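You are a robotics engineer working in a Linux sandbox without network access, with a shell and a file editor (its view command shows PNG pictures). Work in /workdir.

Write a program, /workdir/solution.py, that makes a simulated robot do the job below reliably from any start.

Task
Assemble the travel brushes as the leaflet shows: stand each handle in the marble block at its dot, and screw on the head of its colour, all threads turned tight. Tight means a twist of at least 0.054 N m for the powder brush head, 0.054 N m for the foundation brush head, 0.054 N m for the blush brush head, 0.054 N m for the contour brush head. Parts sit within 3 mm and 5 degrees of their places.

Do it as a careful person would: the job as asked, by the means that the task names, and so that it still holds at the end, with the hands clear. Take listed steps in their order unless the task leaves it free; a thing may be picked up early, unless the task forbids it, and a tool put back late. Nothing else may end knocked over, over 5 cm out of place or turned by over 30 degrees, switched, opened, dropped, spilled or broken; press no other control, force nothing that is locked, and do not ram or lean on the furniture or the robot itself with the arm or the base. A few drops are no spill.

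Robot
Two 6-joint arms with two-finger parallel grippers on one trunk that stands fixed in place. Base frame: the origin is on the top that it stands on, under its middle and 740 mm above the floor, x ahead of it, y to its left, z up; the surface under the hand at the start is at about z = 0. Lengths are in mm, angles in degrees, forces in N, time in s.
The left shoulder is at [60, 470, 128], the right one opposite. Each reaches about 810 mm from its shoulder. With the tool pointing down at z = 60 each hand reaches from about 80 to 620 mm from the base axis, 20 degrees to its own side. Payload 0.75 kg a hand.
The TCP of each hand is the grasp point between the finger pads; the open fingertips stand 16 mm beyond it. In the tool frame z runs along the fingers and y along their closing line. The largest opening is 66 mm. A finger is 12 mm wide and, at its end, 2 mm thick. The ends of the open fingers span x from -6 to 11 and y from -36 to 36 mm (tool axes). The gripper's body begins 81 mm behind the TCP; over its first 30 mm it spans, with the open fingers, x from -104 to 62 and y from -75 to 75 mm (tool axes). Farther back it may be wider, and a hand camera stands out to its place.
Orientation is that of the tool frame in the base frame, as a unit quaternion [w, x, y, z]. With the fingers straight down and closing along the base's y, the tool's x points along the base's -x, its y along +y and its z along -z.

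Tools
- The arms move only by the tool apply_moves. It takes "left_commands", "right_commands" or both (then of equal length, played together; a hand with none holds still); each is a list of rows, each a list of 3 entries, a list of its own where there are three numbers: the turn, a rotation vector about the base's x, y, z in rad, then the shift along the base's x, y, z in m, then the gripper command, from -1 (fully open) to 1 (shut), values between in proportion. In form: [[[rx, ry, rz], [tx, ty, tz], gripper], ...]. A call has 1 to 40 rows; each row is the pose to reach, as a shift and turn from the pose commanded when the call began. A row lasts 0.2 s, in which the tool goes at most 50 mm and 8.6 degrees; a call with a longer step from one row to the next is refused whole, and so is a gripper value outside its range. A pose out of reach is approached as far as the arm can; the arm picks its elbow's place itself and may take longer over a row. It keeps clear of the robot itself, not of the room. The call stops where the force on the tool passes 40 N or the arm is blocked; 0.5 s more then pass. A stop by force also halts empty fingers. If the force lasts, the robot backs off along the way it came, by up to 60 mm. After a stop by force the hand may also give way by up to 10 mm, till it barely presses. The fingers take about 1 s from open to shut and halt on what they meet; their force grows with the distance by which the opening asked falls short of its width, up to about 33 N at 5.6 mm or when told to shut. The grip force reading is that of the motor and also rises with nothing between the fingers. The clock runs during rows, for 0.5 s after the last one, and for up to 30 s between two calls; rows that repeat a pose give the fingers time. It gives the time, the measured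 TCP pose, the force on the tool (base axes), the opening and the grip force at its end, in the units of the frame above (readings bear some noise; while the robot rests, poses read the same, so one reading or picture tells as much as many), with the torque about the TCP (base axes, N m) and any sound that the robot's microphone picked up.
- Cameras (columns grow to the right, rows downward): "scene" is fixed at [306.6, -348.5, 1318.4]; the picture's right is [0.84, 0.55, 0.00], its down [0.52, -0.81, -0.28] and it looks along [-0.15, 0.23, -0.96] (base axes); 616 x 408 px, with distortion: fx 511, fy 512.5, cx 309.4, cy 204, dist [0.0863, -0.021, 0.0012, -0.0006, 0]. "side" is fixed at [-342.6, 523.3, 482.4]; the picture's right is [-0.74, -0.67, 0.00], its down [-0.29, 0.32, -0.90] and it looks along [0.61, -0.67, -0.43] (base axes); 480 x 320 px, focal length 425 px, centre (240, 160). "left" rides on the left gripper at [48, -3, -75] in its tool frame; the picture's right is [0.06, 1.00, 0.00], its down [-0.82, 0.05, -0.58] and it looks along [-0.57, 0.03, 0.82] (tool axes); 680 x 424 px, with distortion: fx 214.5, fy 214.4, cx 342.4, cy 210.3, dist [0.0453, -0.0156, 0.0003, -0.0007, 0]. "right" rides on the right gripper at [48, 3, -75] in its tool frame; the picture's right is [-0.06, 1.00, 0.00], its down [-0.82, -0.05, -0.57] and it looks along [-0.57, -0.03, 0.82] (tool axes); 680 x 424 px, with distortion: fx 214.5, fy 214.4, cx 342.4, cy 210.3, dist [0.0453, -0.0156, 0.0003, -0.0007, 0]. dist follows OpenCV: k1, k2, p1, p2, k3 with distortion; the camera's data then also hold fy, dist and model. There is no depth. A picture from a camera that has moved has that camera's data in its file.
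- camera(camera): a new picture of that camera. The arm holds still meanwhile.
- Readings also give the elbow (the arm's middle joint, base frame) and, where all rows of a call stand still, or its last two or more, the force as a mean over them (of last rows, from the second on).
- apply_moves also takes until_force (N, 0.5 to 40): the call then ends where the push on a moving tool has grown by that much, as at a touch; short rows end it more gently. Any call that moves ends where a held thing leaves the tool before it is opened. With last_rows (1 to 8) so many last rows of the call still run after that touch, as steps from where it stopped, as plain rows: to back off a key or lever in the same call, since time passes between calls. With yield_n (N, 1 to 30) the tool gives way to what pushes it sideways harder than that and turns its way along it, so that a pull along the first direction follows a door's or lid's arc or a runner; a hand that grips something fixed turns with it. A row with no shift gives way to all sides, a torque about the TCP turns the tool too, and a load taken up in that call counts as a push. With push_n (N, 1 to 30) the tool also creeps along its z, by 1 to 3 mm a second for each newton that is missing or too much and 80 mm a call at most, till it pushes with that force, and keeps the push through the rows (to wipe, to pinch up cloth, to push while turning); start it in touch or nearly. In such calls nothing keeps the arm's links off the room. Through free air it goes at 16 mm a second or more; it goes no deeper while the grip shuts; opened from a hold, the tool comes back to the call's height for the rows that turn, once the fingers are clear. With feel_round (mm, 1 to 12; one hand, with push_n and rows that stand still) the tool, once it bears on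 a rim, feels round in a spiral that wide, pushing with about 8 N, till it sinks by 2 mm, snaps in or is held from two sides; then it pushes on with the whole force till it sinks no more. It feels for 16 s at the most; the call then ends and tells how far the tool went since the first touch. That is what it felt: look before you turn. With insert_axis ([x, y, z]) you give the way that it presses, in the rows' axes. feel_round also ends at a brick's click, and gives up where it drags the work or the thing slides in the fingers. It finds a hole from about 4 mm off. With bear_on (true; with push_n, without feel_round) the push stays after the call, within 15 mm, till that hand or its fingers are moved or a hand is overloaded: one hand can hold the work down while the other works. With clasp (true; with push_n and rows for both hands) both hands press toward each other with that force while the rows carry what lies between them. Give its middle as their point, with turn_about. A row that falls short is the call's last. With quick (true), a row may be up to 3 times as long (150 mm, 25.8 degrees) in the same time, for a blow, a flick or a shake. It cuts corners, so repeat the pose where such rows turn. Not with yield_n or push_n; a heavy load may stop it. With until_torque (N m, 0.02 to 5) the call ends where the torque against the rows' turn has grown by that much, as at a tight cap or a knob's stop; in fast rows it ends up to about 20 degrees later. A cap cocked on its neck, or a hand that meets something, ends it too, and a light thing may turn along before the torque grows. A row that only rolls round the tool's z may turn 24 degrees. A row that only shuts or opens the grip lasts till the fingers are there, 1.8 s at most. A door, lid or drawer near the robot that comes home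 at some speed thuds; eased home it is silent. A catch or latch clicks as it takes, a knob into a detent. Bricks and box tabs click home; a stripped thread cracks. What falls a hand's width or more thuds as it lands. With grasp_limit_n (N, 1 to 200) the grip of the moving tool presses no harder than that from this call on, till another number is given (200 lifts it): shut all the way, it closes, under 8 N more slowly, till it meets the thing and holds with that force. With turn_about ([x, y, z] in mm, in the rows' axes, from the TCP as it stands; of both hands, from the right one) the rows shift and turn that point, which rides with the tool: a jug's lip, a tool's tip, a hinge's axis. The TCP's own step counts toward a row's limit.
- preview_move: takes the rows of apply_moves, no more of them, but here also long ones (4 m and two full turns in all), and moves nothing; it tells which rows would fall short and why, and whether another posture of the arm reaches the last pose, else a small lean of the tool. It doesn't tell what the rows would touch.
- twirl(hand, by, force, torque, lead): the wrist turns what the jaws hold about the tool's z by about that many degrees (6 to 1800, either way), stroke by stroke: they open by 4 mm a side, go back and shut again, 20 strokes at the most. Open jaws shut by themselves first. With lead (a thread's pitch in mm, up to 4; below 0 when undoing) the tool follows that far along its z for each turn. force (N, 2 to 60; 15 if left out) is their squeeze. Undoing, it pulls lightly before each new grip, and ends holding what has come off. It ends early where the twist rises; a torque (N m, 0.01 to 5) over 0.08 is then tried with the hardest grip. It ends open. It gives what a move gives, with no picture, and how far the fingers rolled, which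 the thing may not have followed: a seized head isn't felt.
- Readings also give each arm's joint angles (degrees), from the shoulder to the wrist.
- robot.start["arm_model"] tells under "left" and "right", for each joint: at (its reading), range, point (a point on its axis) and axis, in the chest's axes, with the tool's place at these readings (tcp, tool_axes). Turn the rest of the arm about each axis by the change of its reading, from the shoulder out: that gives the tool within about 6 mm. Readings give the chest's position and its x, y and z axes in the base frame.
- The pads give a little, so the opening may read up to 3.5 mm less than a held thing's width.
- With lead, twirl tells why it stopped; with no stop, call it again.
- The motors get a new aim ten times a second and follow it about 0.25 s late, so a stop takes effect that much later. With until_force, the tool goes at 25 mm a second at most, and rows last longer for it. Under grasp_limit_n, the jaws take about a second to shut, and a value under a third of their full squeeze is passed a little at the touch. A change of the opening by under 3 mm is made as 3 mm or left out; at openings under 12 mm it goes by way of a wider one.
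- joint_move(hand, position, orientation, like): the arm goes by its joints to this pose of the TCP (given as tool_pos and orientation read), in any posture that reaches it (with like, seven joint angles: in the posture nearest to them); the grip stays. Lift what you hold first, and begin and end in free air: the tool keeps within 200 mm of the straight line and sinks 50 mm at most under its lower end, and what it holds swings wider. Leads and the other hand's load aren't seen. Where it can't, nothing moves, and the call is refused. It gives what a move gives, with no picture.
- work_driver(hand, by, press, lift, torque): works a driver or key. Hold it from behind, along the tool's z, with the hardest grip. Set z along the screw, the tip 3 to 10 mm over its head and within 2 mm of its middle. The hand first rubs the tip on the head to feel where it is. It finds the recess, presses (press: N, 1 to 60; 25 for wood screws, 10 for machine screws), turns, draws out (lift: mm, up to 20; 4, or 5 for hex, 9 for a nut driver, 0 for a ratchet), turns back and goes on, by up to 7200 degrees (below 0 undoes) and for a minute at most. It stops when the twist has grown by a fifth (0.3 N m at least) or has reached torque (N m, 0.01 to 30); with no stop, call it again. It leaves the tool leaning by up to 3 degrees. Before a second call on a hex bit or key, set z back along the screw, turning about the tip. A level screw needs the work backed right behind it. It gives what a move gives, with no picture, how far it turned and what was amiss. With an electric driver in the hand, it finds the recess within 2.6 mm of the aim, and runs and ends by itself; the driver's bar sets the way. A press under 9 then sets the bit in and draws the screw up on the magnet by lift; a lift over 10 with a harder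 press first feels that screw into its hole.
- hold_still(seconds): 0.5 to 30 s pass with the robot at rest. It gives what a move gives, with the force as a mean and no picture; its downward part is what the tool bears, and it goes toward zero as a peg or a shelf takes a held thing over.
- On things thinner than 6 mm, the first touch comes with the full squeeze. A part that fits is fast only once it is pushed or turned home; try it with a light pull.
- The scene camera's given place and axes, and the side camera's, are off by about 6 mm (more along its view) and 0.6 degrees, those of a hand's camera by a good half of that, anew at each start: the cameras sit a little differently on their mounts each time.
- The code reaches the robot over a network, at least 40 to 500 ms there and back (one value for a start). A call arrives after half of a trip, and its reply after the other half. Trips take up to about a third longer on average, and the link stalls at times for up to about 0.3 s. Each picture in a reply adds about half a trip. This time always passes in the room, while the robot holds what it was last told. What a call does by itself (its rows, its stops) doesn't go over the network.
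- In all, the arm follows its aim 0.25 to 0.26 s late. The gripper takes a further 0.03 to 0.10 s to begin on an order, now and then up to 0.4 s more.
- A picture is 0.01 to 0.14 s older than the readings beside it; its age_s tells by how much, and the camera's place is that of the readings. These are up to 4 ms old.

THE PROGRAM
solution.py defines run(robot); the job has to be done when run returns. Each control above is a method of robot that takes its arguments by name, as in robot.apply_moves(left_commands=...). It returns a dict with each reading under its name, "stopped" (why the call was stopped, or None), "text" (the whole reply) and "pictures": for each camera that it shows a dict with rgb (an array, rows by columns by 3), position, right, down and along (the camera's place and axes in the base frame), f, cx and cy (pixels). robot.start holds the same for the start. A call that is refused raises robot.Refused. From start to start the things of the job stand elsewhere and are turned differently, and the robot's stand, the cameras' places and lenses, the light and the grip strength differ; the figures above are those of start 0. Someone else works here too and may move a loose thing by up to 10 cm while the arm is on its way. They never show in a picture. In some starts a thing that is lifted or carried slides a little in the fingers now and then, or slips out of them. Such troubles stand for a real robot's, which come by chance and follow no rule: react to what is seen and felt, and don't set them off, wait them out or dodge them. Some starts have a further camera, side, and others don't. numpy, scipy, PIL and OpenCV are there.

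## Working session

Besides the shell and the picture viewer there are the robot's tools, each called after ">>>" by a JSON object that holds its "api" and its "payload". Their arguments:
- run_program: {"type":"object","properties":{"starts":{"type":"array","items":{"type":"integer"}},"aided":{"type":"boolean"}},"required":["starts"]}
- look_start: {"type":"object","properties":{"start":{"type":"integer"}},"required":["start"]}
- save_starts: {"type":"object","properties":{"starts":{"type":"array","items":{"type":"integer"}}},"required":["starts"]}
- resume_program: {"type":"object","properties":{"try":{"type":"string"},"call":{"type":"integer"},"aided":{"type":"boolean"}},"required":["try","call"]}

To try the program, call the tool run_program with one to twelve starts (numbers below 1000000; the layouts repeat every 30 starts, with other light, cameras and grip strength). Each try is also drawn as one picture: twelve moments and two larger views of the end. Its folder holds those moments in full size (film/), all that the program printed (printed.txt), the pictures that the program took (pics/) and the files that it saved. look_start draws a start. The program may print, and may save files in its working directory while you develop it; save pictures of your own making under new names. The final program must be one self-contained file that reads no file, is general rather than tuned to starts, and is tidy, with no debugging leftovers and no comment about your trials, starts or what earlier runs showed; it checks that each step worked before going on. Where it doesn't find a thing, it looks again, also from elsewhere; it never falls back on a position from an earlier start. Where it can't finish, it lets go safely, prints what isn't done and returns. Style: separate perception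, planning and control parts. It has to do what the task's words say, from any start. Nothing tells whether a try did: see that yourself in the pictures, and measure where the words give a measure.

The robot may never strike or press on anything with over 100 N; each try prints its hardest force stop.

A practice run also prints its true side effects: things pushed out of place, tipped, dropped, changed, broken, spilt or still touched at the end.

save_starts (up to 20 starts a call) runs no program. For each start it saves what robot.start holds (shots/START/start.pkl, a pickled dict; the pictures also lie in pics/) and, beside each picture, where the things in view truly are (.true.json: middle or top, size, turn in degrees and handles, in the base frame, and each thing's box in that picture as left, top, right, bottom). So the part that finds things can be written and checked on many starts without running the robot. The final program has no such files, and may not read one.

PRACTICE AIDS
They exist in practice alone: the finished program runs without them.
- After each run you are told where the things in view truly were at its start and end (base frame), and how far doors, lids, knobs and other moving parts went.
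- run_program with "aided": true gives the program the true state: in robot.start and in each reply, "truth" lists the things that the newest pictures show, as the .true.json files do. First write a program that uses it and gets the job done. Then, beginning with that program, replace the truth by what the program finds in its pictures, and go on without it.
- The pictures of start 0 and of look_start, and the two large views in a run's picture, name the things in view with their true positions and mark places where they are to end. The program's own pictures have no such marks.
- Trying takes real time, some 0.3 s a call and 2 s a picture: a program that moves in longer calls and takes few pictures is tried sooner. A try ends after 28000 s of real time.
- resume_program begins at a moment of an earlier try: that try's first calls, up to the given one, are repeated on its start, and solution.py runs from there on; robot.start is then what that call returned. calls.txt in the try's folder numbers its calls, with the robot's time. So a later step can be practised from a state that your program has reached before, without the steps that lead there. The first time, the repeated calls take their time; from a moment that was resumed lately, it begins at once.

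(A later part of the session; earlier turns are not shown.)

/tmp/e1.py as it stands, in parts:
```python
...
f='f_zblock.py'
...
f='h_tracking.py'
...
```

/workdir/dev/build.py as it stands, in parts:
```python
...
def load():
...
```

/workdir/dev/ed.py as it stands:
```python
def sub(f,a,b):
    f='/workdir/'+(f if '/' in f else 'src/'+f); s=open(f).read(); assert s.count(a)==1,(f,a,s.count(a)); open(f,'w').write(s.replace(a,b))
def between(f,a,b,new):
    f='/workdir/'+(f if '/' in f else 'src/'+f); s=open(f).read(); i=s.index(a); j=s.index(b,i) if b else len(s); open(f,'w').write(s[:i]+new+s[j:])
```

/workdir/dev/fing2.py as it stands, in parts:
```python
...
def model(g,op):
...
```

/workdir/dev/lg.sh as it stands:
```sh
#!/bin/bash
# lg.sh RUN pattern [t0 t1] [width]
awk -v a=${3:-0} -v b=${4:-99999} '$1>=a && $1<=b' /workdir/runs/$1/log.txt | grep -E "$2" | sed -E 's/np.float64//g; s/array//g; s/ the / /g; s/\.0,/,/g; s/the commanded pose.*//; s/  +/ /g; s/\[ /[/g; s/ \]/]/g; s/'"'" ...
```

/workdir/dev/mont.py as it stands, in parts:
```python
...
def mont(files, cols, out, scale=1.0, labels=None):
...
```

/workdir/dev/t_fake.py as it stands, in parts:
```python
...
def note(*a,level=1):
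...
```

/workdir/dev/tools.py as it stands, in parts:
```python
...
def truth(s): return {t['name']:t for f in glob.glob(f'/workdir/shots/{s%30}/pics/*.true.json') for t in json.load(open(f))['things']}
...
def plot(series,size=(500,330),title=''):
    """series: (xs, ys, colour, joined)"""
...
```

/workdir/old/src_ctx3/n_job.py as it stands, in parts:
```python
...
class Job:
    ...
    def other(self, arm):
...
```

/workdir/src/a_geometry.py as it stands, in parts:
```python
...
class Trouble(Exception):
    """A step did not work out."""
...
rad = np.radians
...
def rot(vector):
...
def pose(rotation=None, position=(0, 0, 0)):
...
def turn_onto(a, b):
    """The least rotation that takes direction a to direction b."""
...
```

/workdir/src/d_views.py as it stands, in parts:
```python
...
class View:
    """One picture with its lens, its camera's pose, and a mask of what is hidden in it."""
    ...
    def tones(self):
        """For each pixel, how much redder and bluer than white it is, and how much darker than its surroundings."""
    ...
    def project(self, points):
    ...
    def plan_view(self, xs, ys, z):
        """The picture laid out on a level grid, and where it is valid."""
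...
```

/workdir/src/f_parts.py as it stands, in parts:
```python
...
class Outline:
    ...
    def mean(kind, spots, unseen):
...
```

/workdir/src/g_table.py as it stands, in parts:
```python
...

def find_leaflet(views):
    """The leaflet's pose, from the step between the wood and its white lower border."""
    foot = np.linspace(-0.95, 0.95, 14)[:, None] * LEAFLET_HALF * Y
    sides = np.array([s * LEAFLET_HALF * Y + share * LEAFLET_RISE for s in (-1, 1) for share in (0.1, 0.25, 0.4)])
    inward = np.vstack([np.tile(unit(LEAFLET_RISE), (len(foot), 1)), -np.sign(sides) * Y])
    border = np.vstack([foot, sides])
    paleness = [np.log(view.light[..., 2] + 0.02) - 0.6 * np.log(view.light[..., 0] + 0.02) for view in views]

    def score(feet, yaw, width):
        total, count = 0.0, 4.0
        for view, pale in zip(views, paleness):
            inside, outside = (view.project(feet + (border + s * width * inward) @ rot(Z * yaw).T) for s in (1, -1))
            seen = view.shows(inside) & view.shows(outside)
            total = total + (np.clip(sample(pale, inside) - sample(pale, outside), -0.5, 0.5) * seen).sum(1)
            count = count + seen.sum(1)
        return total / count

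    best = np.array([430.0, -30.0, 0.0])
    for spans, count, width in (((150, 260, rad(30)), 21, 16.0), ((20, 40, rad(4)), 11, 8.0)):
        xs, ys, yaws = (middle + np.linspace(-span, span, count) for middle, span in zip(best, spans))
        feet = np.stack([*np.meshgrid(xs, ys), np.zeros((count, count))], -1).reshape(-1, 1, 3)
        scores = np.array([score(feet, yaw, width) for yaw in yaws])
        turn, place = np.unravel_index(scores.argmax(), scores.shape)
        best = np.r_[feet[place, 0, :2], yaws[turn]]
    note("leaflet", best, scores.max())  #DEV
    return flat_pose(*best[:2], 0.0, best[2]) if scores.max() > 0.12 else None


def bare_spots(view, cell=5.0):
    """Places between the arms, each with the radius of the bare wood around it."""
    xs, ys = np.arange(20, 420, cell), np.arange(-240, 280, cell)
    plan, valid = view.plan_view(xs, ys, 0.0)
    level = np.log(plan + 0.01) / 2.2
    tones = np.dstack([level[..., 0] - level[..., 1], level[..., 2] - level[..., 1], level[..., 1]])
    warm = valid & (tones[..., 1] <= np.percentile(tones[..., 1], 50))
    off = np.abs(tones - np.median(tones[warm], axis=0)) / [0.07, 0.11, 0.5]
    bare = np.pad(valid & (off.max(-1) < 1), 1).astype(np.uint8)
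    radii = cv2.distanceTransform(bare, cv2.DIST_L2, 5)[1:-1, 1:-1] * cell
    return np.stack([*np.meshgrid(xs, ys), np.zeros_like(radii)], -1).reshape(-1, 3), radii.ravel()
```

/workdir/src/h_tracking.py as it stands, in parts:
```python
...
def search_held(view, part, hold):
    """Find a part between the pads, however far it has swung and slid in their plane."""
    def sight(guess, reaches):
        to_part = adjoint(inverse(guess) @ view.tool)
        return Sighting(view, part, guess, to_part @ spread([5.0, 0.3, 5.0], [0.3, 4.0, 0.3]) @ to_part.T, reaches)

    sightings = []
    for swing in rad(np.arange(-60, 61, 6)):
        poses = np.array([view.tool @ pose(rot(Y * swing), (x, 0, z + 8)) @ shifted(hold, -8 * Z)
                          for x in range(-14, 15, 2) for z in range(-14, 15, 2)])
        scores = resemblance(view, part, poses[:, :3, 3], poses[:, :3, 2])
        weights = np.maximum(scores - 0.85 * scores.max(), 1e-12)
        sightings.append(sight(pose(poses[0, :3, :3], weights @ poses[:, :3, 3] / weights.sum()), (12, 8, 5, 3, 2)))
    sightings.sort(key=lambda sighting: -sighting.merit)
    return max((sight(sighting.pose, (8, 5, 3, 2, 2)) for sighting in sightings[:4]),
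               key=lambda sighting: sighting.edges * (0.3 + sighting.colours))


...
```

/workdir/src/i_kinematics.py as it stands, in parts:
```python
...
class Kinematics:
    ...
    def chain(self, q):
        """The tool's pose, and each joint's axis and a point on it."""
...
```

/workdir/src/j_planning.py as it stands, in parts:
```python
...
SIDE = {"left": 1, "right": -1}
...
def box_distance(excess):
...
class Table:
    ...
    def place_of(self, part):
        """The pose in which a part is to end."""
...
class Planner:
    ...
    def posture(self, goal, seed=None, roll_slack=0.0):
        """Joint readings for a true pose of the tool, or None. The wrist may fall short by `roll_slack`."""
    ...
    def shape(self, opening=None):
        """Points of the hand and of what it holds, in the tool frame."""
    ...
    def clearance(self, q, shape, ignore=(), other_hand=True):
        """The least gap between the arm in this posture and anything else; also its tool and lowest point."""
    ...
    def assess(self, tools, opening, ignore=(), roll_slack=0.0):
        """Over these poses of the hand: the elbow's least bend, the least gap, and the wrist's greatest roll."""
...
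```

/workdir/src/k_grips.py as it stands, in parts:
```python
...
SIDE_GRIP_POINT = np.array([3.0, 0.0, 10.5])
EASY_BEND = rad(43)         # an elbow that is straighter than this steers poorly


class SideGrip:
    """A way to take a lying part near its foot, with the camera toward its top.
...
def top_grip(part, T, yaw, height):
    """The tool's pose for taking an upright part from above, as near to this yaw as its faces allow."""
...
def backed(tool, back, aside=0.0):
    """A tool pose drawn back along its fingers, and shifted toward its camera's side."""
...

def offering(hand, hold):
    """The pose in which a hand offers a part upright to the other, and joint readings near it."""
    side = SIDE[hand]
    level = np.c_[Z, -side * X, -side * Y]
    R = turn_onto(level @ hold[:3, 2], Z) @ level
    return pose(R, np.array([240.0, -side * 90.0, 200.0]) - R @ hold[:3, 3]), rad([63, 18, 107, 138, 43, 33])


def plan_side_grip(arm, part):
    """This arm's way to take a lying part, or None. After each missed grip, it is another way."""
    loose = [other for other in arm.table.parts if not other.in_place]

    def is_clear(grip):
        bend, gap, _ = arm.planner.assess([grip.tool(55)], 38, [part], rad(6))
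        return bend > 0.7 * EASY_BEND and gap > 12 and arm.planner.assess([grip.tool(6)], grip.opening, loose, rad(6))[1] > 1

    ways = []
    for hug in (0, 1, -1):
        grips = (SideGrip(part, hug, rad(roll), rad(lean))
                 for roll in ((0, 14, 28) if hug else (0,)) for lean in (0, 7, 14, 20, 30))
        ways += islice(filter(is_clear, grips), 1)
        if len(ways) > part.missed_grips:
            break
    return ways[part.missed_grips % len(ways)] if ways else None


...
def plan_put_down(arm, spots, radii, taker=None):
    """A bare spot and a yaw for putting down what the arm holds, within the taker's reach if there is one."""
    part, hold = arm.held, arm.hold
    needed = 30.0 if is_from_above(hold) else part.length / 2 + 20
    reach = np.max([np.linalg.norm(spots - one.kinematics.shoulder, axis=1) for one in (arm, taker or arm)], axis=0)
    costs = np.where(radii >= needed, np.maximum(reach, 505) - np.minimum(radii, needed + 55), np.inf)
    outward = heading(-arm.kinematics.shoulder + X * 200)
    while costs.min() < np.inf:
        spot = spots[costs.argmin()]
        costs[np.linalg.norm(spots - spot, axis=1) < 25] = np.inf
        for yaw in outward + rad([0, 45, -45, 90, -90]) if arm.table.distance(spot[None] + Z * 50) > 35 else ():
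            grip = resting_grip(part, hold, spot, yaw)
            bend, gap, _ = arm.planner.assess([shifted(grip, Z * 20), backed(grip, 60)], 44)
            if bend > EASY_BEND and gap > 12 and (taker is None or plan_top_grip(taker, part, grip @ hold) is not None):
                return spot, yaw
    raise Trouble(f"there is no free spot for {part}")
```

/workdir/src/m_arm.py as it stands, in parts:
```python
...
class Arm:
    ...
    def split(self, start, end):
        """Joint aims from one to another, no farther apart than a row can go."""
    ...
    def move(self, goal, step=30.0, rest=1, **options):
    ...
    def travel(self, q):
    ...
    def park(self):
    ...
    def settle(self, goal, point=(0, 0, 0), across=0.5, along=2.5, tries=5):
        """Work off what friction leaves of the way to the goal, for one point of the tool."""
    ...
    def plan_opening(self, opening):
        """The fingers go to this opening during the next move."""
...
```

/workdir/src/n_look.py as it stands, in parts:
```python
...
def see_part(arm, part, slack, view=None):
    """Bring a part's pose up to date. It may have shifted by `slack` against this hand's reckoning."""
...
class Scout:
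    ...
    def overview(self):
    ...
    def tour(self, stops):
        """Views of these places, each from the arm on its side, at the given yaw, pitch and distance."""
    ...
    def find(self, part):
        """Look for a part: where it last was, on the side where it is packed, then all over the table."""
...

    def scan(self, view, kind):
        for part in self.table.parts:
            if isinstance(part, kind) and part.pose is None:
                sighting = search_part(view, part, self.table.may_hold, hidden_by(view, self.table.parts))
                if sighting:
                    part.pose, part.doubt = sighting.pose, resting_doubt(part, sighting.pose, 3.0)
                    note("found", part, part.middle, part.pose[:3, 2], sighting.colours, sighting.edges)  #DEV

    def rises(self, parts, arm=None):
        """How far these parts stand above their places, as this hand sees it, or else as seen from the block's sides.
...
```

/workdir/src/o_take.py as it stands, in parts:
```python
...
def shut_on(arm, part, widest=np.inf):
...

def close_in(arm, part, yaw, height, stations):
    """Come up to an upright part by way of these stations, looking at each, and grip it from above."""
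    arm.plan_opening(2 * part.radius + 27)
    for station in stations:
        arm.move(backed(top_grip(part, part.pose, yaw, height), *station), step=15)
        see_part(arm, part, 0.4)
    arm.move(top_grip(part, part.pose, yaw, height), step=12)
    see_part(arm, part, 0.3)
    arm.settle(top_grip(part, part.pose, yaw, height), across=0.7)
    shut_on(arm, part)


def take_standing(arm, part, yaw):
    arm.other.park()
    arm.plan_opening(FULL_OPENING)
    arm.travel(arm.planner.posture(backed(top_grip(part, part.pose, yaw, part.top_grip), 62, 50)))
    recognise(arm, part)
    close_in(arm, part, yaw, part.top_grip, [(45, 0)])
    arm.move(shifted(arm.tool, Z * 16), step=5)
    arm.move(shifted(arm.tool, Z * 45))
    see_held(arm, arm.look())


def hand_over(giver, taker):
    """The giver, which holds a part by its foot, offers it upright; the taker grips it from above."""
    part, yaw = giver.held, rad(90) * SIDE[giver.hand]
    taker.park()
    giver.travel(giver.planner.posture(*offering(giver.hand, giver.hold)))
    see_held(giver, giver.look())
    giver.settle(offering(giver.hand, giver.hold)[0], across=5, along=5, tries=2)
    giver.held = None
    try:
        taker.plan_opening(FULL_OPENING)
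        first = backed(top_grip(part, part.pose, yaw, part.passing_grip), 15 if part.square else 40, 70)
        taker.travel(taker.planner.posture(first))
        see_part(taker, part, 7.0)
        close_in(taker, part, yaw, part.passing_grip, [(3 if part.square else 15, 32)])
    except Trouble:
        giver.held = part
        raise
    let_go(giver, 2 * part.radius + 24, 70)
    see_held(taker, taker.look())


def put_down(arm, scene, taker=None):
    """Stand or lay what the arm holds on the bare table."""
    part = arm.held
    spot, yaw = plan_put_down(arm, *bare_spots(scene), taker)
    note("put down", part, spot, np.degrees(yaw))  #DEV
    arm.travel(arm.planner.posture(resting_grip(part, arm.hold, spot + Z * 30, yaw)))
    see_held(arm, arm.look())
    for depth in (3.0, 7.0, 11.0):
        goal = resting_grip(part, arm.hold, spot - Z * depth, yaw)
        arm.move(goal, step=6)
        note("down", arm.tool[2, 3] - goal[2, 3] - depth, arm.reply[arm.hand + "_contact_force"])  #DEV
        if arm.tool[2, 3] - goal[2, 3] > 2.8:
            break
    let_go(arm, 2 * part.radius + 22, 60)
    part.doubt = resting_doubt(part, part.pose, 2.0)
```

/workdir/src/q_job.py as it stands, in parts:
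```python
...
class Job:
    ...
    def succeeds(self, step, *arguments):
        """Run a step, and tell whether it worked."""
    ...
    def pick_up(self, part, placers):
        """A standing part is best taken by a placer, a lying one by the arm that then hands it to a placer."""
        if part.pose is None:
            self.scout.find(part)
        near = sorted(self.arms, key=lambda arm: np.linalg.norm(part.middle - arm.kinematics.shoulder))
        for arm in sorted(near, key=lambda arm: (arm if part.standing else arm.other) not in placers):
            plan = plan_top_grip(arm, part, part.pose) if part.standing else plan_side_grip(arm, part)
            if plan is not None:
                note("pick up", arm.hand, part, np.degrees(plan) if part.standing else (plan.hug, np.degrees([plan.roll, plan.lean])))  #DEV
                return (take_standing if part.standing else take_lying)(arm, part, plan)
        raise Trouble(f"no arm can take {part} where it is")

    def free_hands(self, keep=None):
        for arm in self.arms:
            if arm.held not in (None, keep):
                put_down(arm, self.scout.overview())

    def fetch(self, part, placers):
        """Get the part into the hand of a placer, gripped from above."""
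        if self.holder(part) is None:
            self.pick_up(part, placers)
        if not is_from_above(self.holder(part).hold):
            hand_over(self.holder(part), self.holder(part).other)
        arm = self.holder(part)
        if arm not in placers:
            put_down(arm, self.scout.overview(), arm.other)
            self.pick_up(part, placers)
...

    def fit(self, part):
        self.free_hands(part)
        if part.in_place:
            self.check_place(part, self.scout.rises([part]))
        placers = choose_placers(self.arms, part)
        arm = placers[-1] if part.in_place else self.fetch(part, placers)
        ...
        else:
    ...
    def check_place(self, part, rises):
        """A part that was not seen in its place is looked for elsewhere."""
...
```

```bash
cd /workdir; cat src/d_views.py | sed -n 1,130p; cat runs/034_start72/pics/644_scene.json | cut -c1-400; ls runs/034_start72/pics | wc -l
```

```text
# ======================================================================================
# Perception: pictures, and fitting a shape's edges to them
# ======================================================================================

LINEAR_LIGHT = ((np.arange(256) / 255.0) ** 2.2).astype(np.float32)


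def given_camera_pose(picture):
    axes = np.array([picture["right"], picture["down"], picture["along"]], float).T
    return pose(nearest_rotation(axes), picture["position"])


def sample(image, pixels):
    flat = np.asarray(pixels, np.float32).reshape(-1, 2)
    grid = np.pad(flat, ((0, 512 - len(flat) % 512), (0, 0))).reshape(-1, 512, 2)
    values = cv2.remap(image, grid, None, cv2.INTER_LINEAR, borderMode=cv2.BORDER_REPLICATE)
    return values.reshape((-1,) + image.shape[2:])[:len(flat)].reshape(pixels.shape[:-1] + image.shape[2:])


def ramp(value, zero, one):
    return np.clip((value - zero) / (one - zero), 0, 1)


class View:
    """One picture with its lens, its camera's pose, and a mask of what is hidden in it."""

    def __init__(self, picture):
        self.light = LINEAR_LIGHT[np.asarray(picture["rgb"], np.uint8)]
        self.focal = np.array([picture["f"], picture.get("fy", picture["f"])], float)
        self.centre = np.array([picture["cx"], picture["cy"]], float)
        self.lens = np.array(picture.get("dist", np.zeros(5)), float)
        self.camera = given_camera_pose(picture)
        self.hidden = np.zeros(self.light.shape[:2], np.uint8)
        self.white = np.ones(3)
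        self.joints = None
        self.tool = None

    @cached_property
    def tones(self):
        """For each pixel, how much redder and bluer than white it is, and how much darker than its surroundings."""
        level = np.log(cv2.GaussianBlur(self.light, (0, 0), 0.6) / np.float32(self.white) + 0.004) / 2.2
        bright = level.max(-1)
        shade = bright - cv2.blur(cv2.dilate(cv2.medianBlur(bright, 5), np.ones((61, 61))), (41, 41))
        return np.dstack([level[..., 0] - level[..., 1], level[..., 2] - level[..., 1], shade])

    @cached_property
    def likeness(self):
        """Maps from 0 to 1 of how much each pixel looks like each paint, like copper, and like bristles."""
        red, blue, shade = np.moveaxis(self.tones, -1, 0)
        bluish = blue - 0.6 * red
        black = ramp(shade, -0.8, -1.15) * ramp(np.abs(red - 0.08), 0.22, 0.13) * ramp(np.abs(blue + 0.11), 0.28, 0.18)
        return {"pink": ramp(red, 0.13, 0.26) * ramp(blue, -0.08, 0.04) * ramp(bluish, 0.04, -0.03),
                "purple": ramp(red, 0.04, 0.17) * ramp(blue, 0.08, 0.22) * ramp(bluish, -0.05, 0.05),
                "teal": ramp(red, -0.07, -0.2) * ramp(blue - red, 0.0, 0.12),
                "black": cv2.morphologyEx(black, cv2.MORPH_CLOSE, np.ones((9, 9))),
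                "copper": ramp(red, 0.1, 0.22) * ramp(blue, -0.03, -0.12) * ramp(shade, -1.3, -0.9),
                "dark": ramp(shade, -0.35, -0.7)}

    def paint_at(self, points, hidden=None):
        """The name of the paint at these points, or None."""
        pixels = self.project(points)
        shown = self.shows(pixels, hidden)
        if shown.mean() < 0.7:
            return None
        red, blue, shade = np.median(sample(self.tones, pixels)[shown], axis=0)
        if red < -0.08:
            return "teal"
        if blue > 0.09 and blue - 0.6 * red > -0.02:
            return "purple"
        if red > 0.26 and blue > -0.1:
            return "pink"
        return "black" if shade < -0.7 and blue > (-0.25 if shade > -1.15 else -0.36) else None

    def project(self, points):
        local = apply(inverse(self.camera), points)
        depth = np.maximum(local[..., 2], 1.0)
        x, y = local[..., 0] / depth, local[..., 1] / depth
        r2 = np.minimum(x * x + y * y, 4.0)
        k1, k2, p1, p2, k3 = self.lens
        gain = 1 + r2 * (k1 + r2 * (k2 + r2 * k3))
        u = x * gain + 2 * p1 * x * y + p2 * (r2 + 2 * x * x)
        v = y * gain + 2 * p2 * x * y + p1 * (r2 + 2 * y * y)
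        return np.clip(np.stack([u, v], -1) * self.focal + self.centre, -5000, 5000)

    def on_level(self, pixels, z):
        """Where the rays through these pixels meet the level z."""
        matrix = np.array([[self.focal[0], 0, self.centre[0]], [0, self.focal[1], self.centre[1]], [0, 0, 1]])
        flat = cv2.undistortPoints(np.asarray(pixels, float).reshape(-1, 1, 2), matrix, self.lens)[:, 0]
        rays = np.c_[flat, np.ones(len(flat))] @ self.camera[:3, :3].T
        return self.camera[:3, 3] + rays * ((z - self.camera[2, 3]) / np.minimum(rays[:, 2], -1e-3))[:, None]

    def outline_mask(self, hulls, margin=3):
        """The pixels that these convex bodies cover."""
        mask = np.zeros_like(self.hidden)
        for points in hulls:
            points = points[apply(inverse(self.camera), points)[:, 2] > 3]
            if len(points) >= 3:
                cv2.fillConvexPoly(mask, cv2.convexHull(np.round(self.project(points)).astype(np.int32)), 1)
        return cv2.dilate(mask, np.ones((2 * margin + 1, 2 * margin + 1), np.uint8))

    def shows(self, pixels, hidden=None):
        hidden = self.hidden if hidden is None else hidden | self.hidden
        height, width = hidden.shape
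        u, v = np.moveaxis(np.round(pixels).astype(int), -1, 0)
        inside = (u > 2) & (u < width - 3) & (v > 2) & (v < height - 3)
        return inside & (hidden[np.clip(v, 0, height - 1), np.clip(u, 0, width - 1)] == 0)

    def plan_view(self, xs, ys, z):
        """The picture laid out on a level grid, and where it is valid."""
        points = np.stack([*np.meshgrid(xs, ys), np.full((len(ys), len(xs)), float(z))], -1)
        pixels = self.project(points)
        valid = self.shows(pixels) & (apply(inverse(self.camera), points)[..., 2] > 10)
        return sample(cv2.GaussianBlur(self.light, (0, 0), 0.6), pixels), valid


class Edges:
    """Points on a shape's edges. Along `outward` the light in `channel` rises; with no channel, it changes."""

    def __init__(self):
        self.points, self.along, self.outward, self.channel = (np.zeros((0, 3)) for _ in range(4))

    def add(self, points, along, outward, channel):
        points = np.atleast_2d(points)
        for name, value in (("points", points), ("along", along), ("outward", outward), ("channel", channel)):
            setattr(self, name, np.vstack([getattr(self, name), np.broadcast_to(value, points.shape)]))

    def line(self, a, b, count, outward, channel, inset=0.12):
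        t = np.linspace(inset, 1 - inset, count)[:, None]
        self.add(a * (1 - t) + b * t, unit(b - a), outward, channel)

{"position": [-43.5, 110.1, 1000.8], "right": [-0.3334, -0.9428, 0.0], "down": [-0.9137, 0.3231, -0.2463], "along": [0.2322, -0.0821, -0.9692], "f": 496.1, "cx": 309.4, "cy": 204.0, "fy": 497.6, "dist": [0.0863, -0.021, 0.0012, -0.0006, 0], "model": "radial", "age_s": 0.051}
584
```

```bash
cd /workdir; cat > dev/t_bare.py <<'E'
from tools import *
from PIL import Image
def scene_view(f):
    d=json.load(open(f[:-4]+'.json')); d['rgb']=np.array(Image.open(f).convert('RGB')); return View(d)
def panel(f):
    v=scene_view(f); spots,radii=bare_spots(v); im=cv2.imread(f)
    for r,c in((1,(0,0,255)),(30,(0,255,255)),(60,(0,255,0))):
        sel=radii<1 if r==1 else radii>=r
        for p in v.project(spots[sel]): cv2.circle(im,tuple(np.round(p).astype(int)),0,c,-1)
    return im
if __name__=='__main__':
    fs=sys.argv[1:]; mont([panel(f) for f in fs],2,'/workdir/view/m.png',1,[f.split('/')[-3][4:]+f.split('/')[-1][:3] for f in fs])
E
cd dev; python3 t_bare.py ../runs/034_start72/pics/{637,644,645,668}_scene.png
```

```text
(no output)
```

View /workdir/view/m.png

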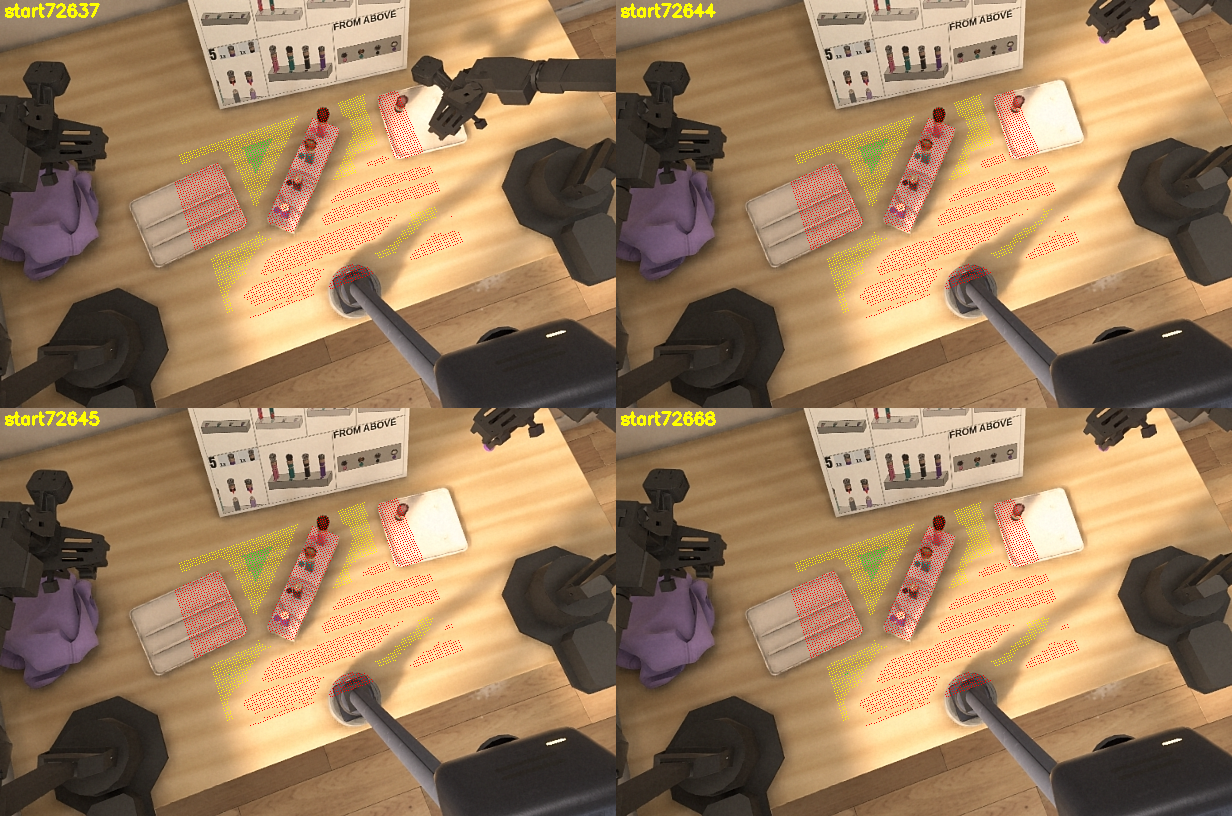

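```bash
cd /workdir/dev; cat > t_bare2.py <<'E'
from t_bare import *
import os
def items():
    seen={}
    for r in sorted(glob.glob('/workdir/runs/0[23]*_start*')):
        s=int(r.split('start')[1]); fs=sorted(glob.glob(r+'/pics/00[1-9]_scene.png'))
        if fs: seen[s]=fs[0]
    return seen
def footprints(s,spots):
    T=truth(s); d=np.full(len(spots),1e3)
    for n,half in(('marble block',(118,30)),('handle tray',None),('brush head tray',None)):
        t=T[n]; h=half or np.array(t['size'][:2])/2
        loc=(spots-np.r_[t['centre'][:2],0])@rot(Z*rad(t['yaw']))
        d=np.minimum(d,box_distance(np.abs(loc[:,:2])-h))
    return d
def evaluate(fn,verbose=True):
    out=[]
    for s,f in items().items():
        v=scene_view(f); spots,radii=fn(v); d=footprints(s,spots)
        core=(np.linalg.norm(spots,axis=1)>90)&(spots[:,0]>60)&(spots[:,0]<340)&(np.abs(spots[:,1])<170)
        free=core&(d>50)
        out.append((s,(radii[free]>=30).mean(),(radii[d<-12]>0).mean(),d[radii>=30].min() if (radii>=30).any() else 99))
    out=np.array(out)
    print('n',len(out),'free share pct',np.percentile(out[:,1],[0,5,25,50]),'false bare',np.percentile(out[:,2],[50,95,100]),'least gap',np.percentile(out[:,3],[0,5,50]))
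    if verbose: print(out[np.argsort(out[:,1])[:8]].T); print(out[np.argsort(out[:,3])[:5]].T)
    return out
if __name__=='__main__':
    print({k:v for k,v in truth(0)['handle tray'].items() if k!='box'}); evaluate(bare_spots)
    ims=[]
    I=items()
    for s in (72,62,56,66,60,75):
        v=scene_view(I[s]); spots,radii=bare_spots(v); d=footprints(s,spots)
        plan,valid=v.plan_view(np.arange(20,420,5.),np.arange(-240,280,5.),0.); L=(np.log(plan+0.01)/2.2).reshape(-1,3)
        free=(np.linalg.norm(spots,axis=1)>90)&(spots[:,0]<340)&(d>25); occ=d<-8
        ims+=[plot([(L[free,1][::3],(L[free,0]-L[free,1])[::3],(0,0,255),0),(L[free,1][::3],(L[free,2]-L[free,1])[::3],(255,0,0),0),(L[occ,1][::3],(L[occ,0]-L[occ,1])[::3],(0,200,255),0),(L[occ,1][::3],(L[occ,2]-L[occ,1])[::3],(0,160,0),0)],(420,300),str(s))]
    mont(ims,3,'/workdir/view/m.png',1,None)
E
python3 t_bare2.py
```

```text
{'name': 'handle tray', 'centre': [205.0, 203.0, 6.0], 'size': [200.0, 150.0, 11.0], 'yaw': -75.0, 'tilt': 0, 'foot_top_z': [0.0, 11.0]}
n 53 free share pct [0.11 0.83 1.   1.  ] false bare [0.01 0.07 0.14] least gap [ 1.29  6.34 17.09]
[[72.   53.   74.   36.   35.   40.   58.   44.  ]
 [ 0.11  0.46  0.72  0.9   0.97  0.98  0.98  0.98]
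 [ 0.01  0.    0.04  0.06  0.07  0.12  0.03  0.  ]
 [22.17 18.73  7.23  8.    4.27  5.    8.79 14.83]]
[[63.   35.   40.   74.   36.  ]
 [ 0.99  0.97  0.98  0.72  0.9 ]
 [ 0.14  0.07  0.12  0.04  0.06]
 [ 1.29  4.27  5.    7.23  8.  ]]
```

View /workdir/view/m.png

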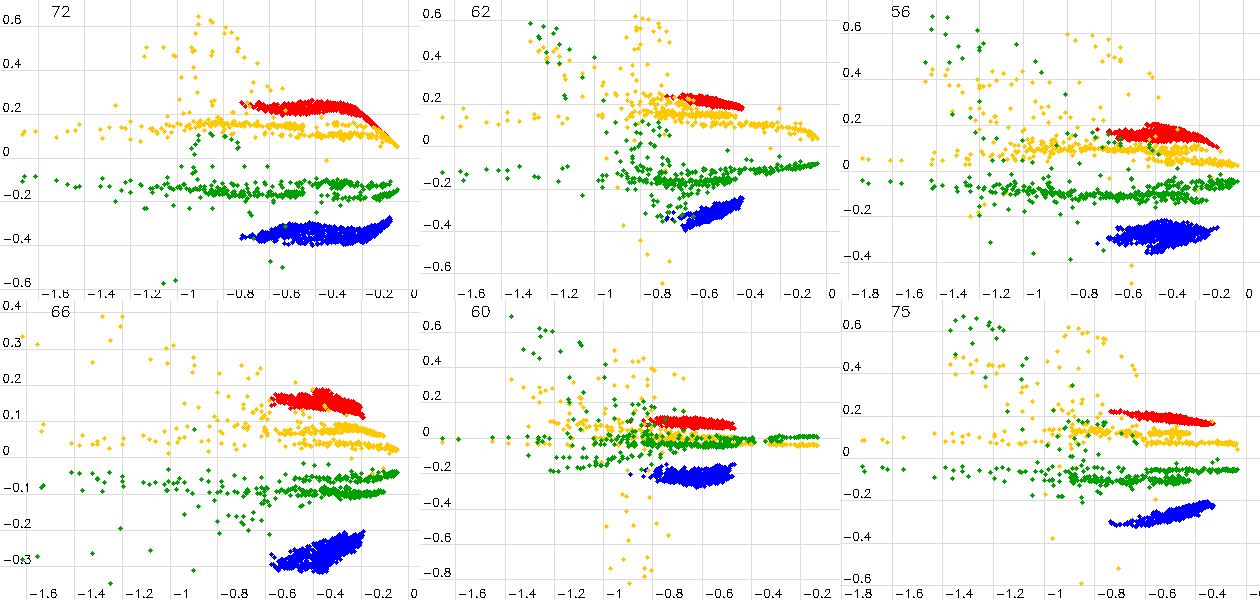

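```bash
cd /workdir/dev; python3 - <<'E'
from ed import *
sub('g_table.py','''    off = np.abs(tones - np.median(tones[warm], axis=0)) / [0.07, 0.11, 0.5]
''','''    wood = np.tile(np.median(tones[warm], axis=0), (len(ys), len(xs), 1))
    wood[..., 0] = np.minimum(wood[..., 0], -level[..., 1])         # in bright light, red is at its limit
    off = np.abs(tones - wood) / [0.07, 0.11, 0.6]
''')
E
cat > t_bare3.py <<'E'
from t_bare2 import *
o=evaluate(bare_spots); I=items()
ss=[int(s) for s in sys.argv[1:]]; mont([panel(I[s]) for s in ss],2,'/workdir/view/m.png',1,ss)
E
python3 t_bare3.py 53 74 63 40
```

```text
n 53 free share pct [0.72 0.98 1.   1.  ] false bare [0.01 0.07 0.15] least gap [ 1.29  5.91 16.24]
[[74.   36.   35.   40.   58.   44.   64.   33.  ]
 [ 0.72  0.9   0.97  0.98  0.98  0.98  0.98  0.99]
 [ 0.04  0.07  0.07  0.12  0.03  0.    0.    0.01]
 [ 7.23  6.52  4.27  5.    8.79 14.83 14.42 22.4 ]]
[[63.   35.   40.   36.   74.  ]
 [ 0.99  0.97  0.98  0.9   0.72]
 [ 0.15  0.07  0.12  0.07  0.04]
 [ 1.29  4.27  5.    6.52  7.23]]
```

View /workdir/view/m.png

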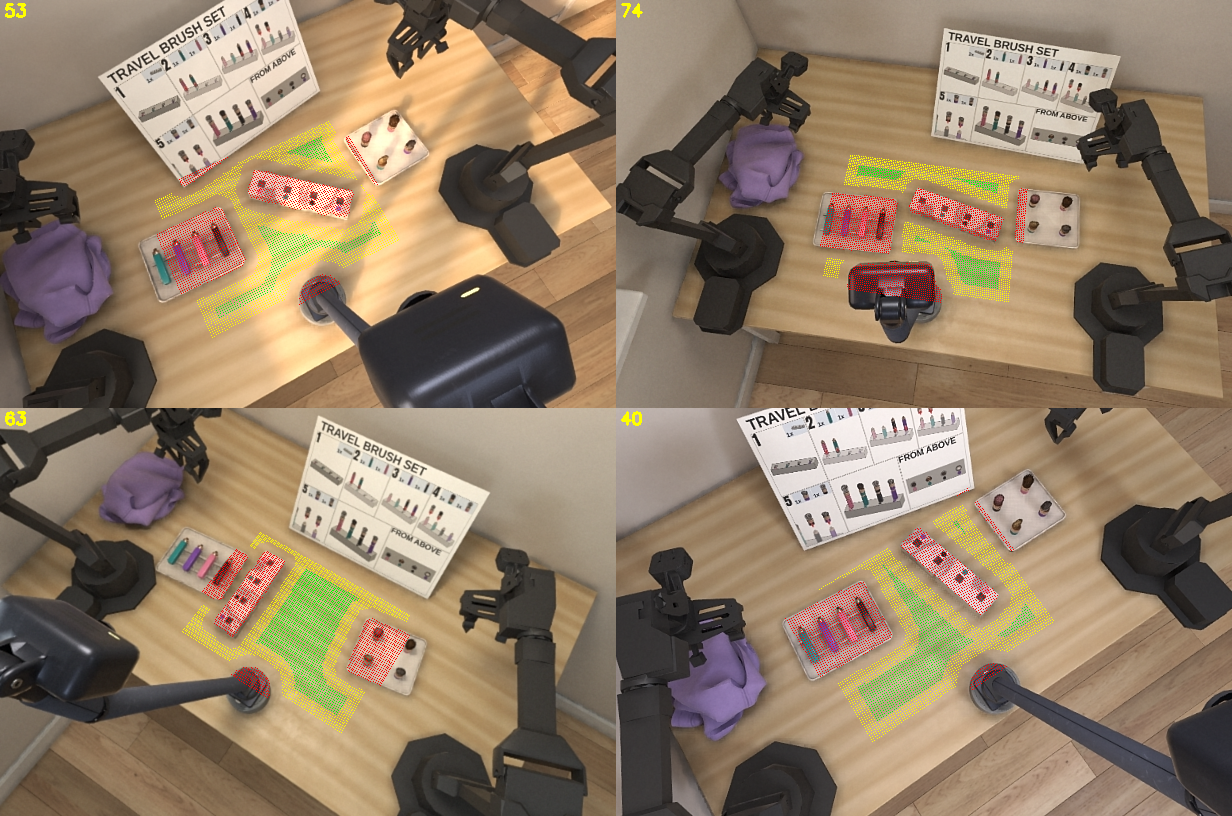

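```bash
cd /workdir; dev/lg.sh 034_start71 '.' 647 680 130 | grep -v "nudge\|route"; dev/lg.sh 034_start72 '.' 250 262 130 | grep -v "route";  dev/lg.sh 034_start72 'found|follow' 530 545 130;  dev/lg.sh 034_start72 '.' 674 681 130 | grep -v "route"
```

```text
647 view 98 right [291.26 -442.41 167.98] 30.0
647 found pink head [251.15 -363.97 9.25] [-0.94 -0.33 0.05] 1.0 0.89
647 found black head [300.46 -283.66 24.34] [-0. -0.01 1.] 0.89 0.94
647 pick up right pink head (0, ([0., 0.]))
651 view 99 right [277.07 -356.2 74.3] 65.9
651 follow pink head 1.00/0.82 raw [-0.42 -1.73 -1.01 1.03 6.01 -0.] at [279.49 -355.83 7.38] sd [2.76 0.21 0.98]
651 recognise pink head pink 1.0 0.82
653 view 100 right [279.03 -355.98 44.38] 42.9
653 follow pink head 1.00/0.74 raw [1.61 0.17 0.35 -0.19 0.04 0.01] at [279.45 -355.68 8.54] sd [1.58 0.17 0.71]
656 grip right pink head 18.4
656 hold before centring [-1.19 -0.14 11.83] [0.99 0. -0.16]
657 view 101 right [276.82 -356.69 52.46] 18.4
657 follow pink head 0.72/0.62 raw [1.06 0.18 -0.19 -0.05 -1.74 -0.09] at [278.28 -356.02 41.1] sd [1.09 0.21 0.57]
657 follow pink head 0.74/0.89 raw [-0.03 0.03 -2.1 0.11 -5.14 -0.06] at [279.76 -355.61 40.4] sd [1.4 0.2 0.71]
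657 hold SLID [-3.21 0.03 12.04] [57.16 -0.09 -4.] 0.89
665 view 102 right [238.85 77.65 203.78] 18.4
665 follow pink head 0.62/0.83 raw [0.77 0.03 0.37 0.05 -0.11 -0.05] at [238.92 88.95 200.01] sd [1.04 0.17 0.5]
665 follow pink head 0.62/0.81 raw [1.08 0.05 0.6 0.01 -0.16 -0.04] at [238.92 88.65 200.24] sd [1.47 0.17 0.63]
665 hold [-2.99 0.06 11.53] [57.17 -0.14 -3.9] 0.83
668 view 103 left [238.65 159.8 273.64] 65.9
668 follow pink head 0.99/0.82 raw [7.77 -0.79 -8.66 -0.5 0.14 0.02] at [238.19 83.55 193.82] sd [2.36 0.22 2.67]
670 view 104 left [238.9 117.98 241.03] 48.1
670 follow pink head 0.99/0.75 raw [-1.55 -0.26 1.12 -0.09 -0.11 -0.03] at [237.94 84.87 194.71] sd [1.36 0.17 1.76]
671 view 105 left [238.67 86.91 227.38] 48.1
671 follow pink head 0.62/0.79 raw [-2.18 -0.03 2.41 -0.05 -0.53 -0.1] at [237.93 86.93 196.99] sd [0.65 0.14 1.09]
674 grip left pink head 31.9
674 TROUBLE fingers missed pink head [fit, fetch, hand_over, close_in, shut_on]
678 STOPPED left stopped in row 5 (right hand): held thing left tool; commanded pose is now measured one [1.1, -0.5, 0.8] [47.3 8.
679 TROUBLE left arm stopped in row 5 (right hand): held thing left tool; commanded pose is now measured one [park, travel, follow
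252 view 43 left [298.16 148.95 171.83] 30.0
252 found purple handle [280.08 291.89 5.65] [-0.1 -0.99 -0.02] 0.98 0.78
252 found black handle [259.6 192.59 19.11] [0.99 0.12 -0.01] 0.81 0.88
252 pick up left purple handle (0, ([0., 0.]))
256 view 44 left [283.13 314.24 71.49] 66.0
256 follow purple handle 0.81/0.93 raw [5.52 -1.74 3.86 0.35 1.35 -0.08] at [285.83 330.12 11.3] sd [2.51 0.19 0.39]
256 recognise purple handle purple 0.81 0.93
257 view 45 left [286.1 309.92 48.32] 38.0
257 follow purple handle 0.82/0.90 raw [0.7 0.06 -0. 0.01 -0.09 0.4] at [285.78 330.16 11.84] sd [1.57 0.18 0.35]
260 nudge left [0.33 1.69 4.04] [0.18 1.97 3.87 -0.46 -0.24 0.03]
260 nudge left [0.18 1.97 3.87] [0.01 1.89 3.69 -0.71 -0.03 -0.04]
261 STOPPED left stopped in row 1 (left hand): force on tool passed its limit at 54 N (the readings are from after [-5.7, 3.7, -0.
262 TROUBLE left arm stopped in row 1 (left hand): force on tool passed its limit at 54 N (the readings are from after stop); comm
535 found purple handle [408.34 -9.48 8.57] [0.49 0.87 -0.] 0.97 0.84
545 follow purple handle 0.99/0.92 raw [0.66 1.91 -1.94 -1. -1.07 -0.5] at [388.05 -49.07 9.23] sd [2.86 0.22 0.54]
675 view 102 left [317.92 239.96 174.1] 39.9
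675 found black handle [208.37 131.85 11.76] [0.94 -0.34 -0.] 0.38 0.86
675 pick up left black handle (0, ([0., 7.]))
678 view 103 left [196.38 137.42 78.78] 65.7
678 follow black handle 0.82/0.77 raw [-1.27 0.43 -2.33 -0.31 0.56 -1.74] at [166.04 146.45 10.83] sd [2.42 0.19 0.74]
678 recognise black handle black 0.82 0.77
679 view 104 left [191.74 137.66 48.1] 38.0
679 follow black handle 0.72/0.91 raw [-2.43 -0.07 -1.63 -0.08 -1.08 0.3] at [165.1 146.88 9.87] sd [1.49 0.15 0.57]
680 STOPPED left stopped in row 4 (left hand): force on tool passed its limit at 47 N (the readings are from after [-2.7, 7.8, -1.
```

```bash
cd /workdir/dev; python3 - <<'E'
from ed import *
between('k_grips.py','def offering(','def plan_side_grip(','''def offering(giver, place, most_pitch):
    """The tool's pose that has the part's foot at this place, and the part as upright as this much pitch allows."""
    side, hold = SIDE[giver.hand], giver.hold
    level = np.c_[Z, -side * X, -side * Y]
    righting = Rotation.from_matrix(turn_onto(level @ hold[:3, 2], Z)).as_rotvec()
    R = rot(righting * most_pitch / max(np.linalg.norm(righting), most_pitch)) @ level
    return pose(R, np.multiply(place, [1, -side, 1]) - R @ hold[:3, 3])


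def passing_grip(taker, part, T):
    return top_grip(part, T, rad(-90) * SIDE[taker.hand], part.passing_grip)


def plan_offering(giver):
    """A clear posture in which the giver offers its part within the other hand's reach."""
    planner, taker, part = giver.planner, giver.other, giver.held
    for place, most_pitch in product(OFFERING_PLACES, rad([32, 12])):
        tool = offering(giver, place, most_pitch)
        postures = [planner.posture(backed(tool, back), OFFERING_POSTURE) for back in (0, 70)]
        if all(q is not None and planner.clearance(q, planner.shape(), (), False)[0] > 10 for q in postures):
            grip = passing_grip(taker, part, tool @ giver.hold)
            bend, gap, _ = taker.planner.assess([backed(grip, 40, 70), grip], 46, [part])
            if bend > 0.7 * EASY_BEND and gap > 10:
                note("offering", place, np.degrees(most_pitch), level=2)  #DEV
                return postures[0]
    raise Trouble(f"there is no room to hand {part} over")


''')
sub('k_grips.py','''EASY_BEND = rad(43)         # an elbow that is straighter than this steers poorly
''','''EASY_BEND = rad(43)         # an elbow that is straighter than this steers poorly
OFFERING_POSTURE = rad([63, 18, 107, 138, 43, 33])
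OFFERING_PLACES = ((240, 90, 200), (240, 90, 235), (300, 90, 220), (190, 90, 220), (240, 150, 245), (240, 90, 265))
''')
between('o_take.py','def close_in(','def take_standing(','''def close_in(arm, part, yaw, height, stations):
    """Come up to an upright part by way of these stations, looking at each, and grip it from above."""
    arm.plan_opening(2 * part.radius + 27)
    for station in stations:
        arm.move(backed(top_grip(part, part.pose, yaw, height), *station), step=15)
        see_part(arm, part, 0.4)
    arm.move(top_grip(part, part.pose, yaw, height), step=12)
    see_part(arm, part, 0.3)
    arm.settle(top_grip(part, part.pose, yaw, height), across=0.7)
    shut_on(arm, part)


''')
sub('k_grips.py','''def passing_grip(taker, part, T):
    return top_grip(part, T, rad(-90) * SIDE[taker.hand], part.passing_grip)


''','')
sub('k_grips.py','grip = passing_grip(taker, part, tool @ giver.hold)','grip = top_grip(part, tool @ giver.hold, TAKING_YAW[taker.hand], part.passing_grip)')
sub('k_grips.py','OFFERING_POSTURE = rad(','TAKING_YAW = {"left": rad(-90), "right": rad(90)}\nOFFERING_POSTURE = rad(')
sub('o_take.py','part, yaw = giver.held, rad(90) * SIDE[giver.hand]','part, yaw = giver.held, TAKING_YAW[taker.hand]')
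sub('o_take.py','giver.travel(giver.planner.posture(*offering(giver.hand, giver.hold)))','giver.travel(plan_offering(giver))')
sub('o_take.py','giver.settle(offering(giver.hand, giver.hold)[0], across=5','giver.settle(giver.model.tool(plan_offering(giver)), across=5')
sub('h_tracking.py','np.arange(-60, 61, 6)','np.arange(-60, 97, 6)')
# free spots
between('g_table.py','def bare_spots(',None,'''def bare_wood(view):
    """Which cells of the grid between the arms this picture shows as bare wood."""
    plan, valid = view.plan_view(GRID_X, GRID_Y, 0.0)
    if valid.mean() < 0.15:
        return np.zeros_like(valid)
    level = np.log(plan + 0.01) / 2.2
    tones = np.dstack([level[..., 0] - level[..., 1], level[..., 2] - level[..., 1], level[..., 1]])
    warm = valid & (tones[..., 1] <= np.median(tones[valid][:, 1]))
    wood = np.tile(np.median(tones[warm], axis=0), (*valid.shape, 1))
    wood[..., 0] = np.minimum(wood[..., 0], -level[..., 1])         # in bright light, red is at its limit
    return valid & (np.abs(tones - wood) < [0.07, 0.11, 0.6]).all(-1)


def bare_spots(views):
    """Places between the arms, each with the radius of the bare wood around it."""
    bare = np.pad(np.any([bare_wood(view) for view in views], axis=0), 1).astype(np.uint8)
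    radii = cv2.distanceTransform(bare, cv2.DIST_L2, 5)[1:-1, 1:-1] * GRID_CELL
    return np.stack([*np.meshgrid(GRID_X, GRID_Y), np.zeros_like(radii)], -1).reshape(-1, 3), radii.ravel()
''')
sub('g_table.py','''

def find_leaflet(views):''','''
GRID_CELL = 5.0
GRID_X, GRID_Y = np.arange(20, 420, GRID_CELL), np.arange(-240, 280, GRID_CELL)


def find_leaflet(views):''')
sub('k_grips.py','''within the taker's reach if there is one."""''','''within the taker's reach; or None."""''')
sub('k_grips.py','''    raise Trouble(f"there is no free spot for {part}")''','''    return None''')
sub('n_look.py','''    def scan(self, view, kind):''','''    def find_spot(self, arm, taker=None):
        """A bare spot and a yaw for what the arm holds. Where the scene camera shows none, the hands look too."""
        stops = ((X * x, (yaw, 12, 380)) for x in (170, 300) for yaw in (90, -90))
        views = []
        for _, view in chain([(None, self.overview())], self.tour(stops)):
            views.append(view)
            plan = plan_put_down(arm, *bare_spots(views), taker)
            if plan is not None:
                return plan
        raise Trouble(f"there is no free spot for {arm.held}")

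    def scan(self, view, kind):''')
sub('o_take.py','''def put_down(arm, scene, taker=None):
    """Stand or lay what the arm holds on the bare table."""
    part = arm.held
    spot, yaw = plan_put_down(arm, *bare_spots(scene), taker)
''','''def put_down(arm, spot, yaw):
    """Stand or lay what the arm holds on the table."""
    part = arm.held
    arm.other.park()
''')
sub('q_job.py','put_down(arm, self.scout.overview())','put_down(arm, *self.scout.find_spot(arm))')
sub('q_job.py','put_down(arm, self.scout.overview(), arm.other)','put_down(arm, *self.scout.find_spot(arm, arm.other))')
sub('q_job.py','''        if part.pose is None:
            self.scout.find(part)
        near =''','''        near =''')
sub('q_job.py','''    def fit(self, part):
        self.free_hands(part)
        if part.in_place:
            self.check_place(part, self.scout.rises([part]))
''','''    def locate(self, part):
        """Find a part. One that is nowhere else may have fallen into its place."""
        if not self.succeeds(self.scout.find, part):
            part.in_place, part.pose = True, self.table.place_of(part)
            if part not in self.scout.rises([part]):
                part.in_place, part.pose = False, None
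                raise Trouble(f"{part} is not in its place either")

    def fit(self, part):
        self.free_hands(part)
        if part.in_place:
            self.check_place(part, self.scout.rises([part]))
        elif part.pose is None:
            self.locate(part)
''')
E
grep -n "import" ../src/a_geometry.py; cat t_fake.py; cat fake.py | head -60
```

```text
5:from contextlib import suppress
6:from functools import cached_property
7:from itertools import chain, islice
9:import cv2
10:import numpy as np
11:from scipy.optimize import least_squares, lsq_linear
12:from scipy.spatial.distance import cdist
13:from scipy.spatial.transform import Rotation
"""Runs the job's motions on the stand-in with perception stubbed out."""
import sys,time; from fake import *
import os; os.chdir('/tmp')
exec(open('/workdir/dev/x_common.py').read(),g)
g['keep']=g['checkpoint']=g['record']=g['tell']=lambda *a:None; g['LEVEL']=0
V=int(os.environ.get('V',0)); LOG=[]
def note(*a,level=1):
    if a[0] in('TROUBLE','put down') or V and level<=V: print('  ',*a)
    if a[0]=='placing': LOG.append(f'{a[1][0]}{a[3]:.0f}')
    if a[0]=='bends': LOG.append(str(a[2].round().astype(int).tolist()))
    if a[0]=='stroke' and abs(abs(a[1][0])-160)>1: LOG.append(f'stroke{a[1][:2].round()}')
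g['note']=note
def bearings(s):
    T=truths(s.robot.start); B=T['marble block']; s.table.block=flat_pose(*B['centre'][:2],36,rad(B['yaw'])); L=T['leaflet']; s.table.leaflet=flat_pose(*L['centre'][:2],0,rad(L['yaw']+90))@pose(None,[-96,0,0])
    for a in s.arms:
        a.model.seat=pose(None,[48,0,-75]); a.friction=lambda q:(np.zeros(6),np.zeros(6)); a.look=lambda:None; a.grips=lambda p:True; a.park()
def overview(s):
    for a in s.arms: a.park()
    return s
def bare(s):
    T=truths(s.robot.start); P=np.stack([*np.meshgrid(np.arange(20,420,5.),np.arange(-240,280,5.)),np.zeros((104,80))],-1).reshape(-1,3); r=np.linalg.norm(P,axis=1)-50
    for n in('marble block','handle tray','brush head tray','leaflet'):
        t=T[n]; loc=(P-t['centre'])@rot(Z*rad(t['yaw'])); r=np.minimum(r,box_distance(np.abs(loc[:,:2])-np.array(t['size'][:2])/2)-5)
    return P,r
def scan(s,view,kind): g['from_truth'](s,kind)
S=g['Scout']; S.get_bearings=bearings; S.overview=overview; S.scan=scan; S.find_block=lambda s:None
for n in('see_part','recognise','see_held','see_block'): g[n]=lambda *a:None
_bd=g['bear_down']; g['bear_down']=lambda arm,plan,depth,aside=0.:0. if aside else -3.2
g['bare_spots']=bare; g['sight_in_place']=lambda *a:True; g['rise_of']=lambda *a:0.; g['resisting_twist']=lambda *a:1
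g['print']=lambda *a:None
for n in sys.argv[1:]:
    f=Fake(int(n)); t=time.time(); LOG.clear(); j=g['Job'](f); j.run()
    print(n,'sim',round(f.t),'cpu',round(time.time()-t),all(p.done for p in j.table.parts),' '.join(LOG),flush=True)
"""A kinematic stand-in for the robot: catches crashes in planning code."""
from tools import *
class Fake:
    class Refused(Exception): pass
    def __init__(s,n):
        s.start=pickle.load(open(f'/workdir/shots/{n}/start.pkl','rb')); s.state=dict(s.start); s.start['truth']=list(truth(n).values())
        s.K={h:Kinematics(s.start['arm_model'][h],np.array(s.start['chest position'])) for h in('left','right')}
        s.q={h:s.K[h].home.copy() for h in s.K}; s.t=0
    def reply(s):
        for h in s.K:
            T=s.K[h].forward(s.q[h]); x,y,z,w=Rotation.from_matrix(T[:3,:3]).as_quat()
            s.state.update({h+'_tool_pos':T[:3,3],h+'_orientation':[w,x,y,z],h+'_joint angles':np.insert(np.degrees(s.q[h]),2,0)})
        s.state['time']=s.t; return dict(s.state)
    def joint_move(s,hand,position,orientation,like): return s.reply()
    def apply_moves(s,**k):
        for h in s.K:
            if h+'_commands' in k:
                T=s.K[h].forward(s.q[h])
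                for r,t,gr in k[h+'_commands']: s.q[h]=s.K[h].solve(pose(rot(r)@T[:3,:3],T[:3,3]+np.array(t)*1000),s.q[h]); s.t+=.2
                s.state[h+'_opening']=33*(1-gr)
        s.t+=.7; return dict(s.reply(),stopped=None,text="")
    def twirl(s,**k): return dict(s.reply(),stopped="x",text="")
    def camera(s,camera): return dict(pictures={camera:s.start['pictures'][camera]})
```

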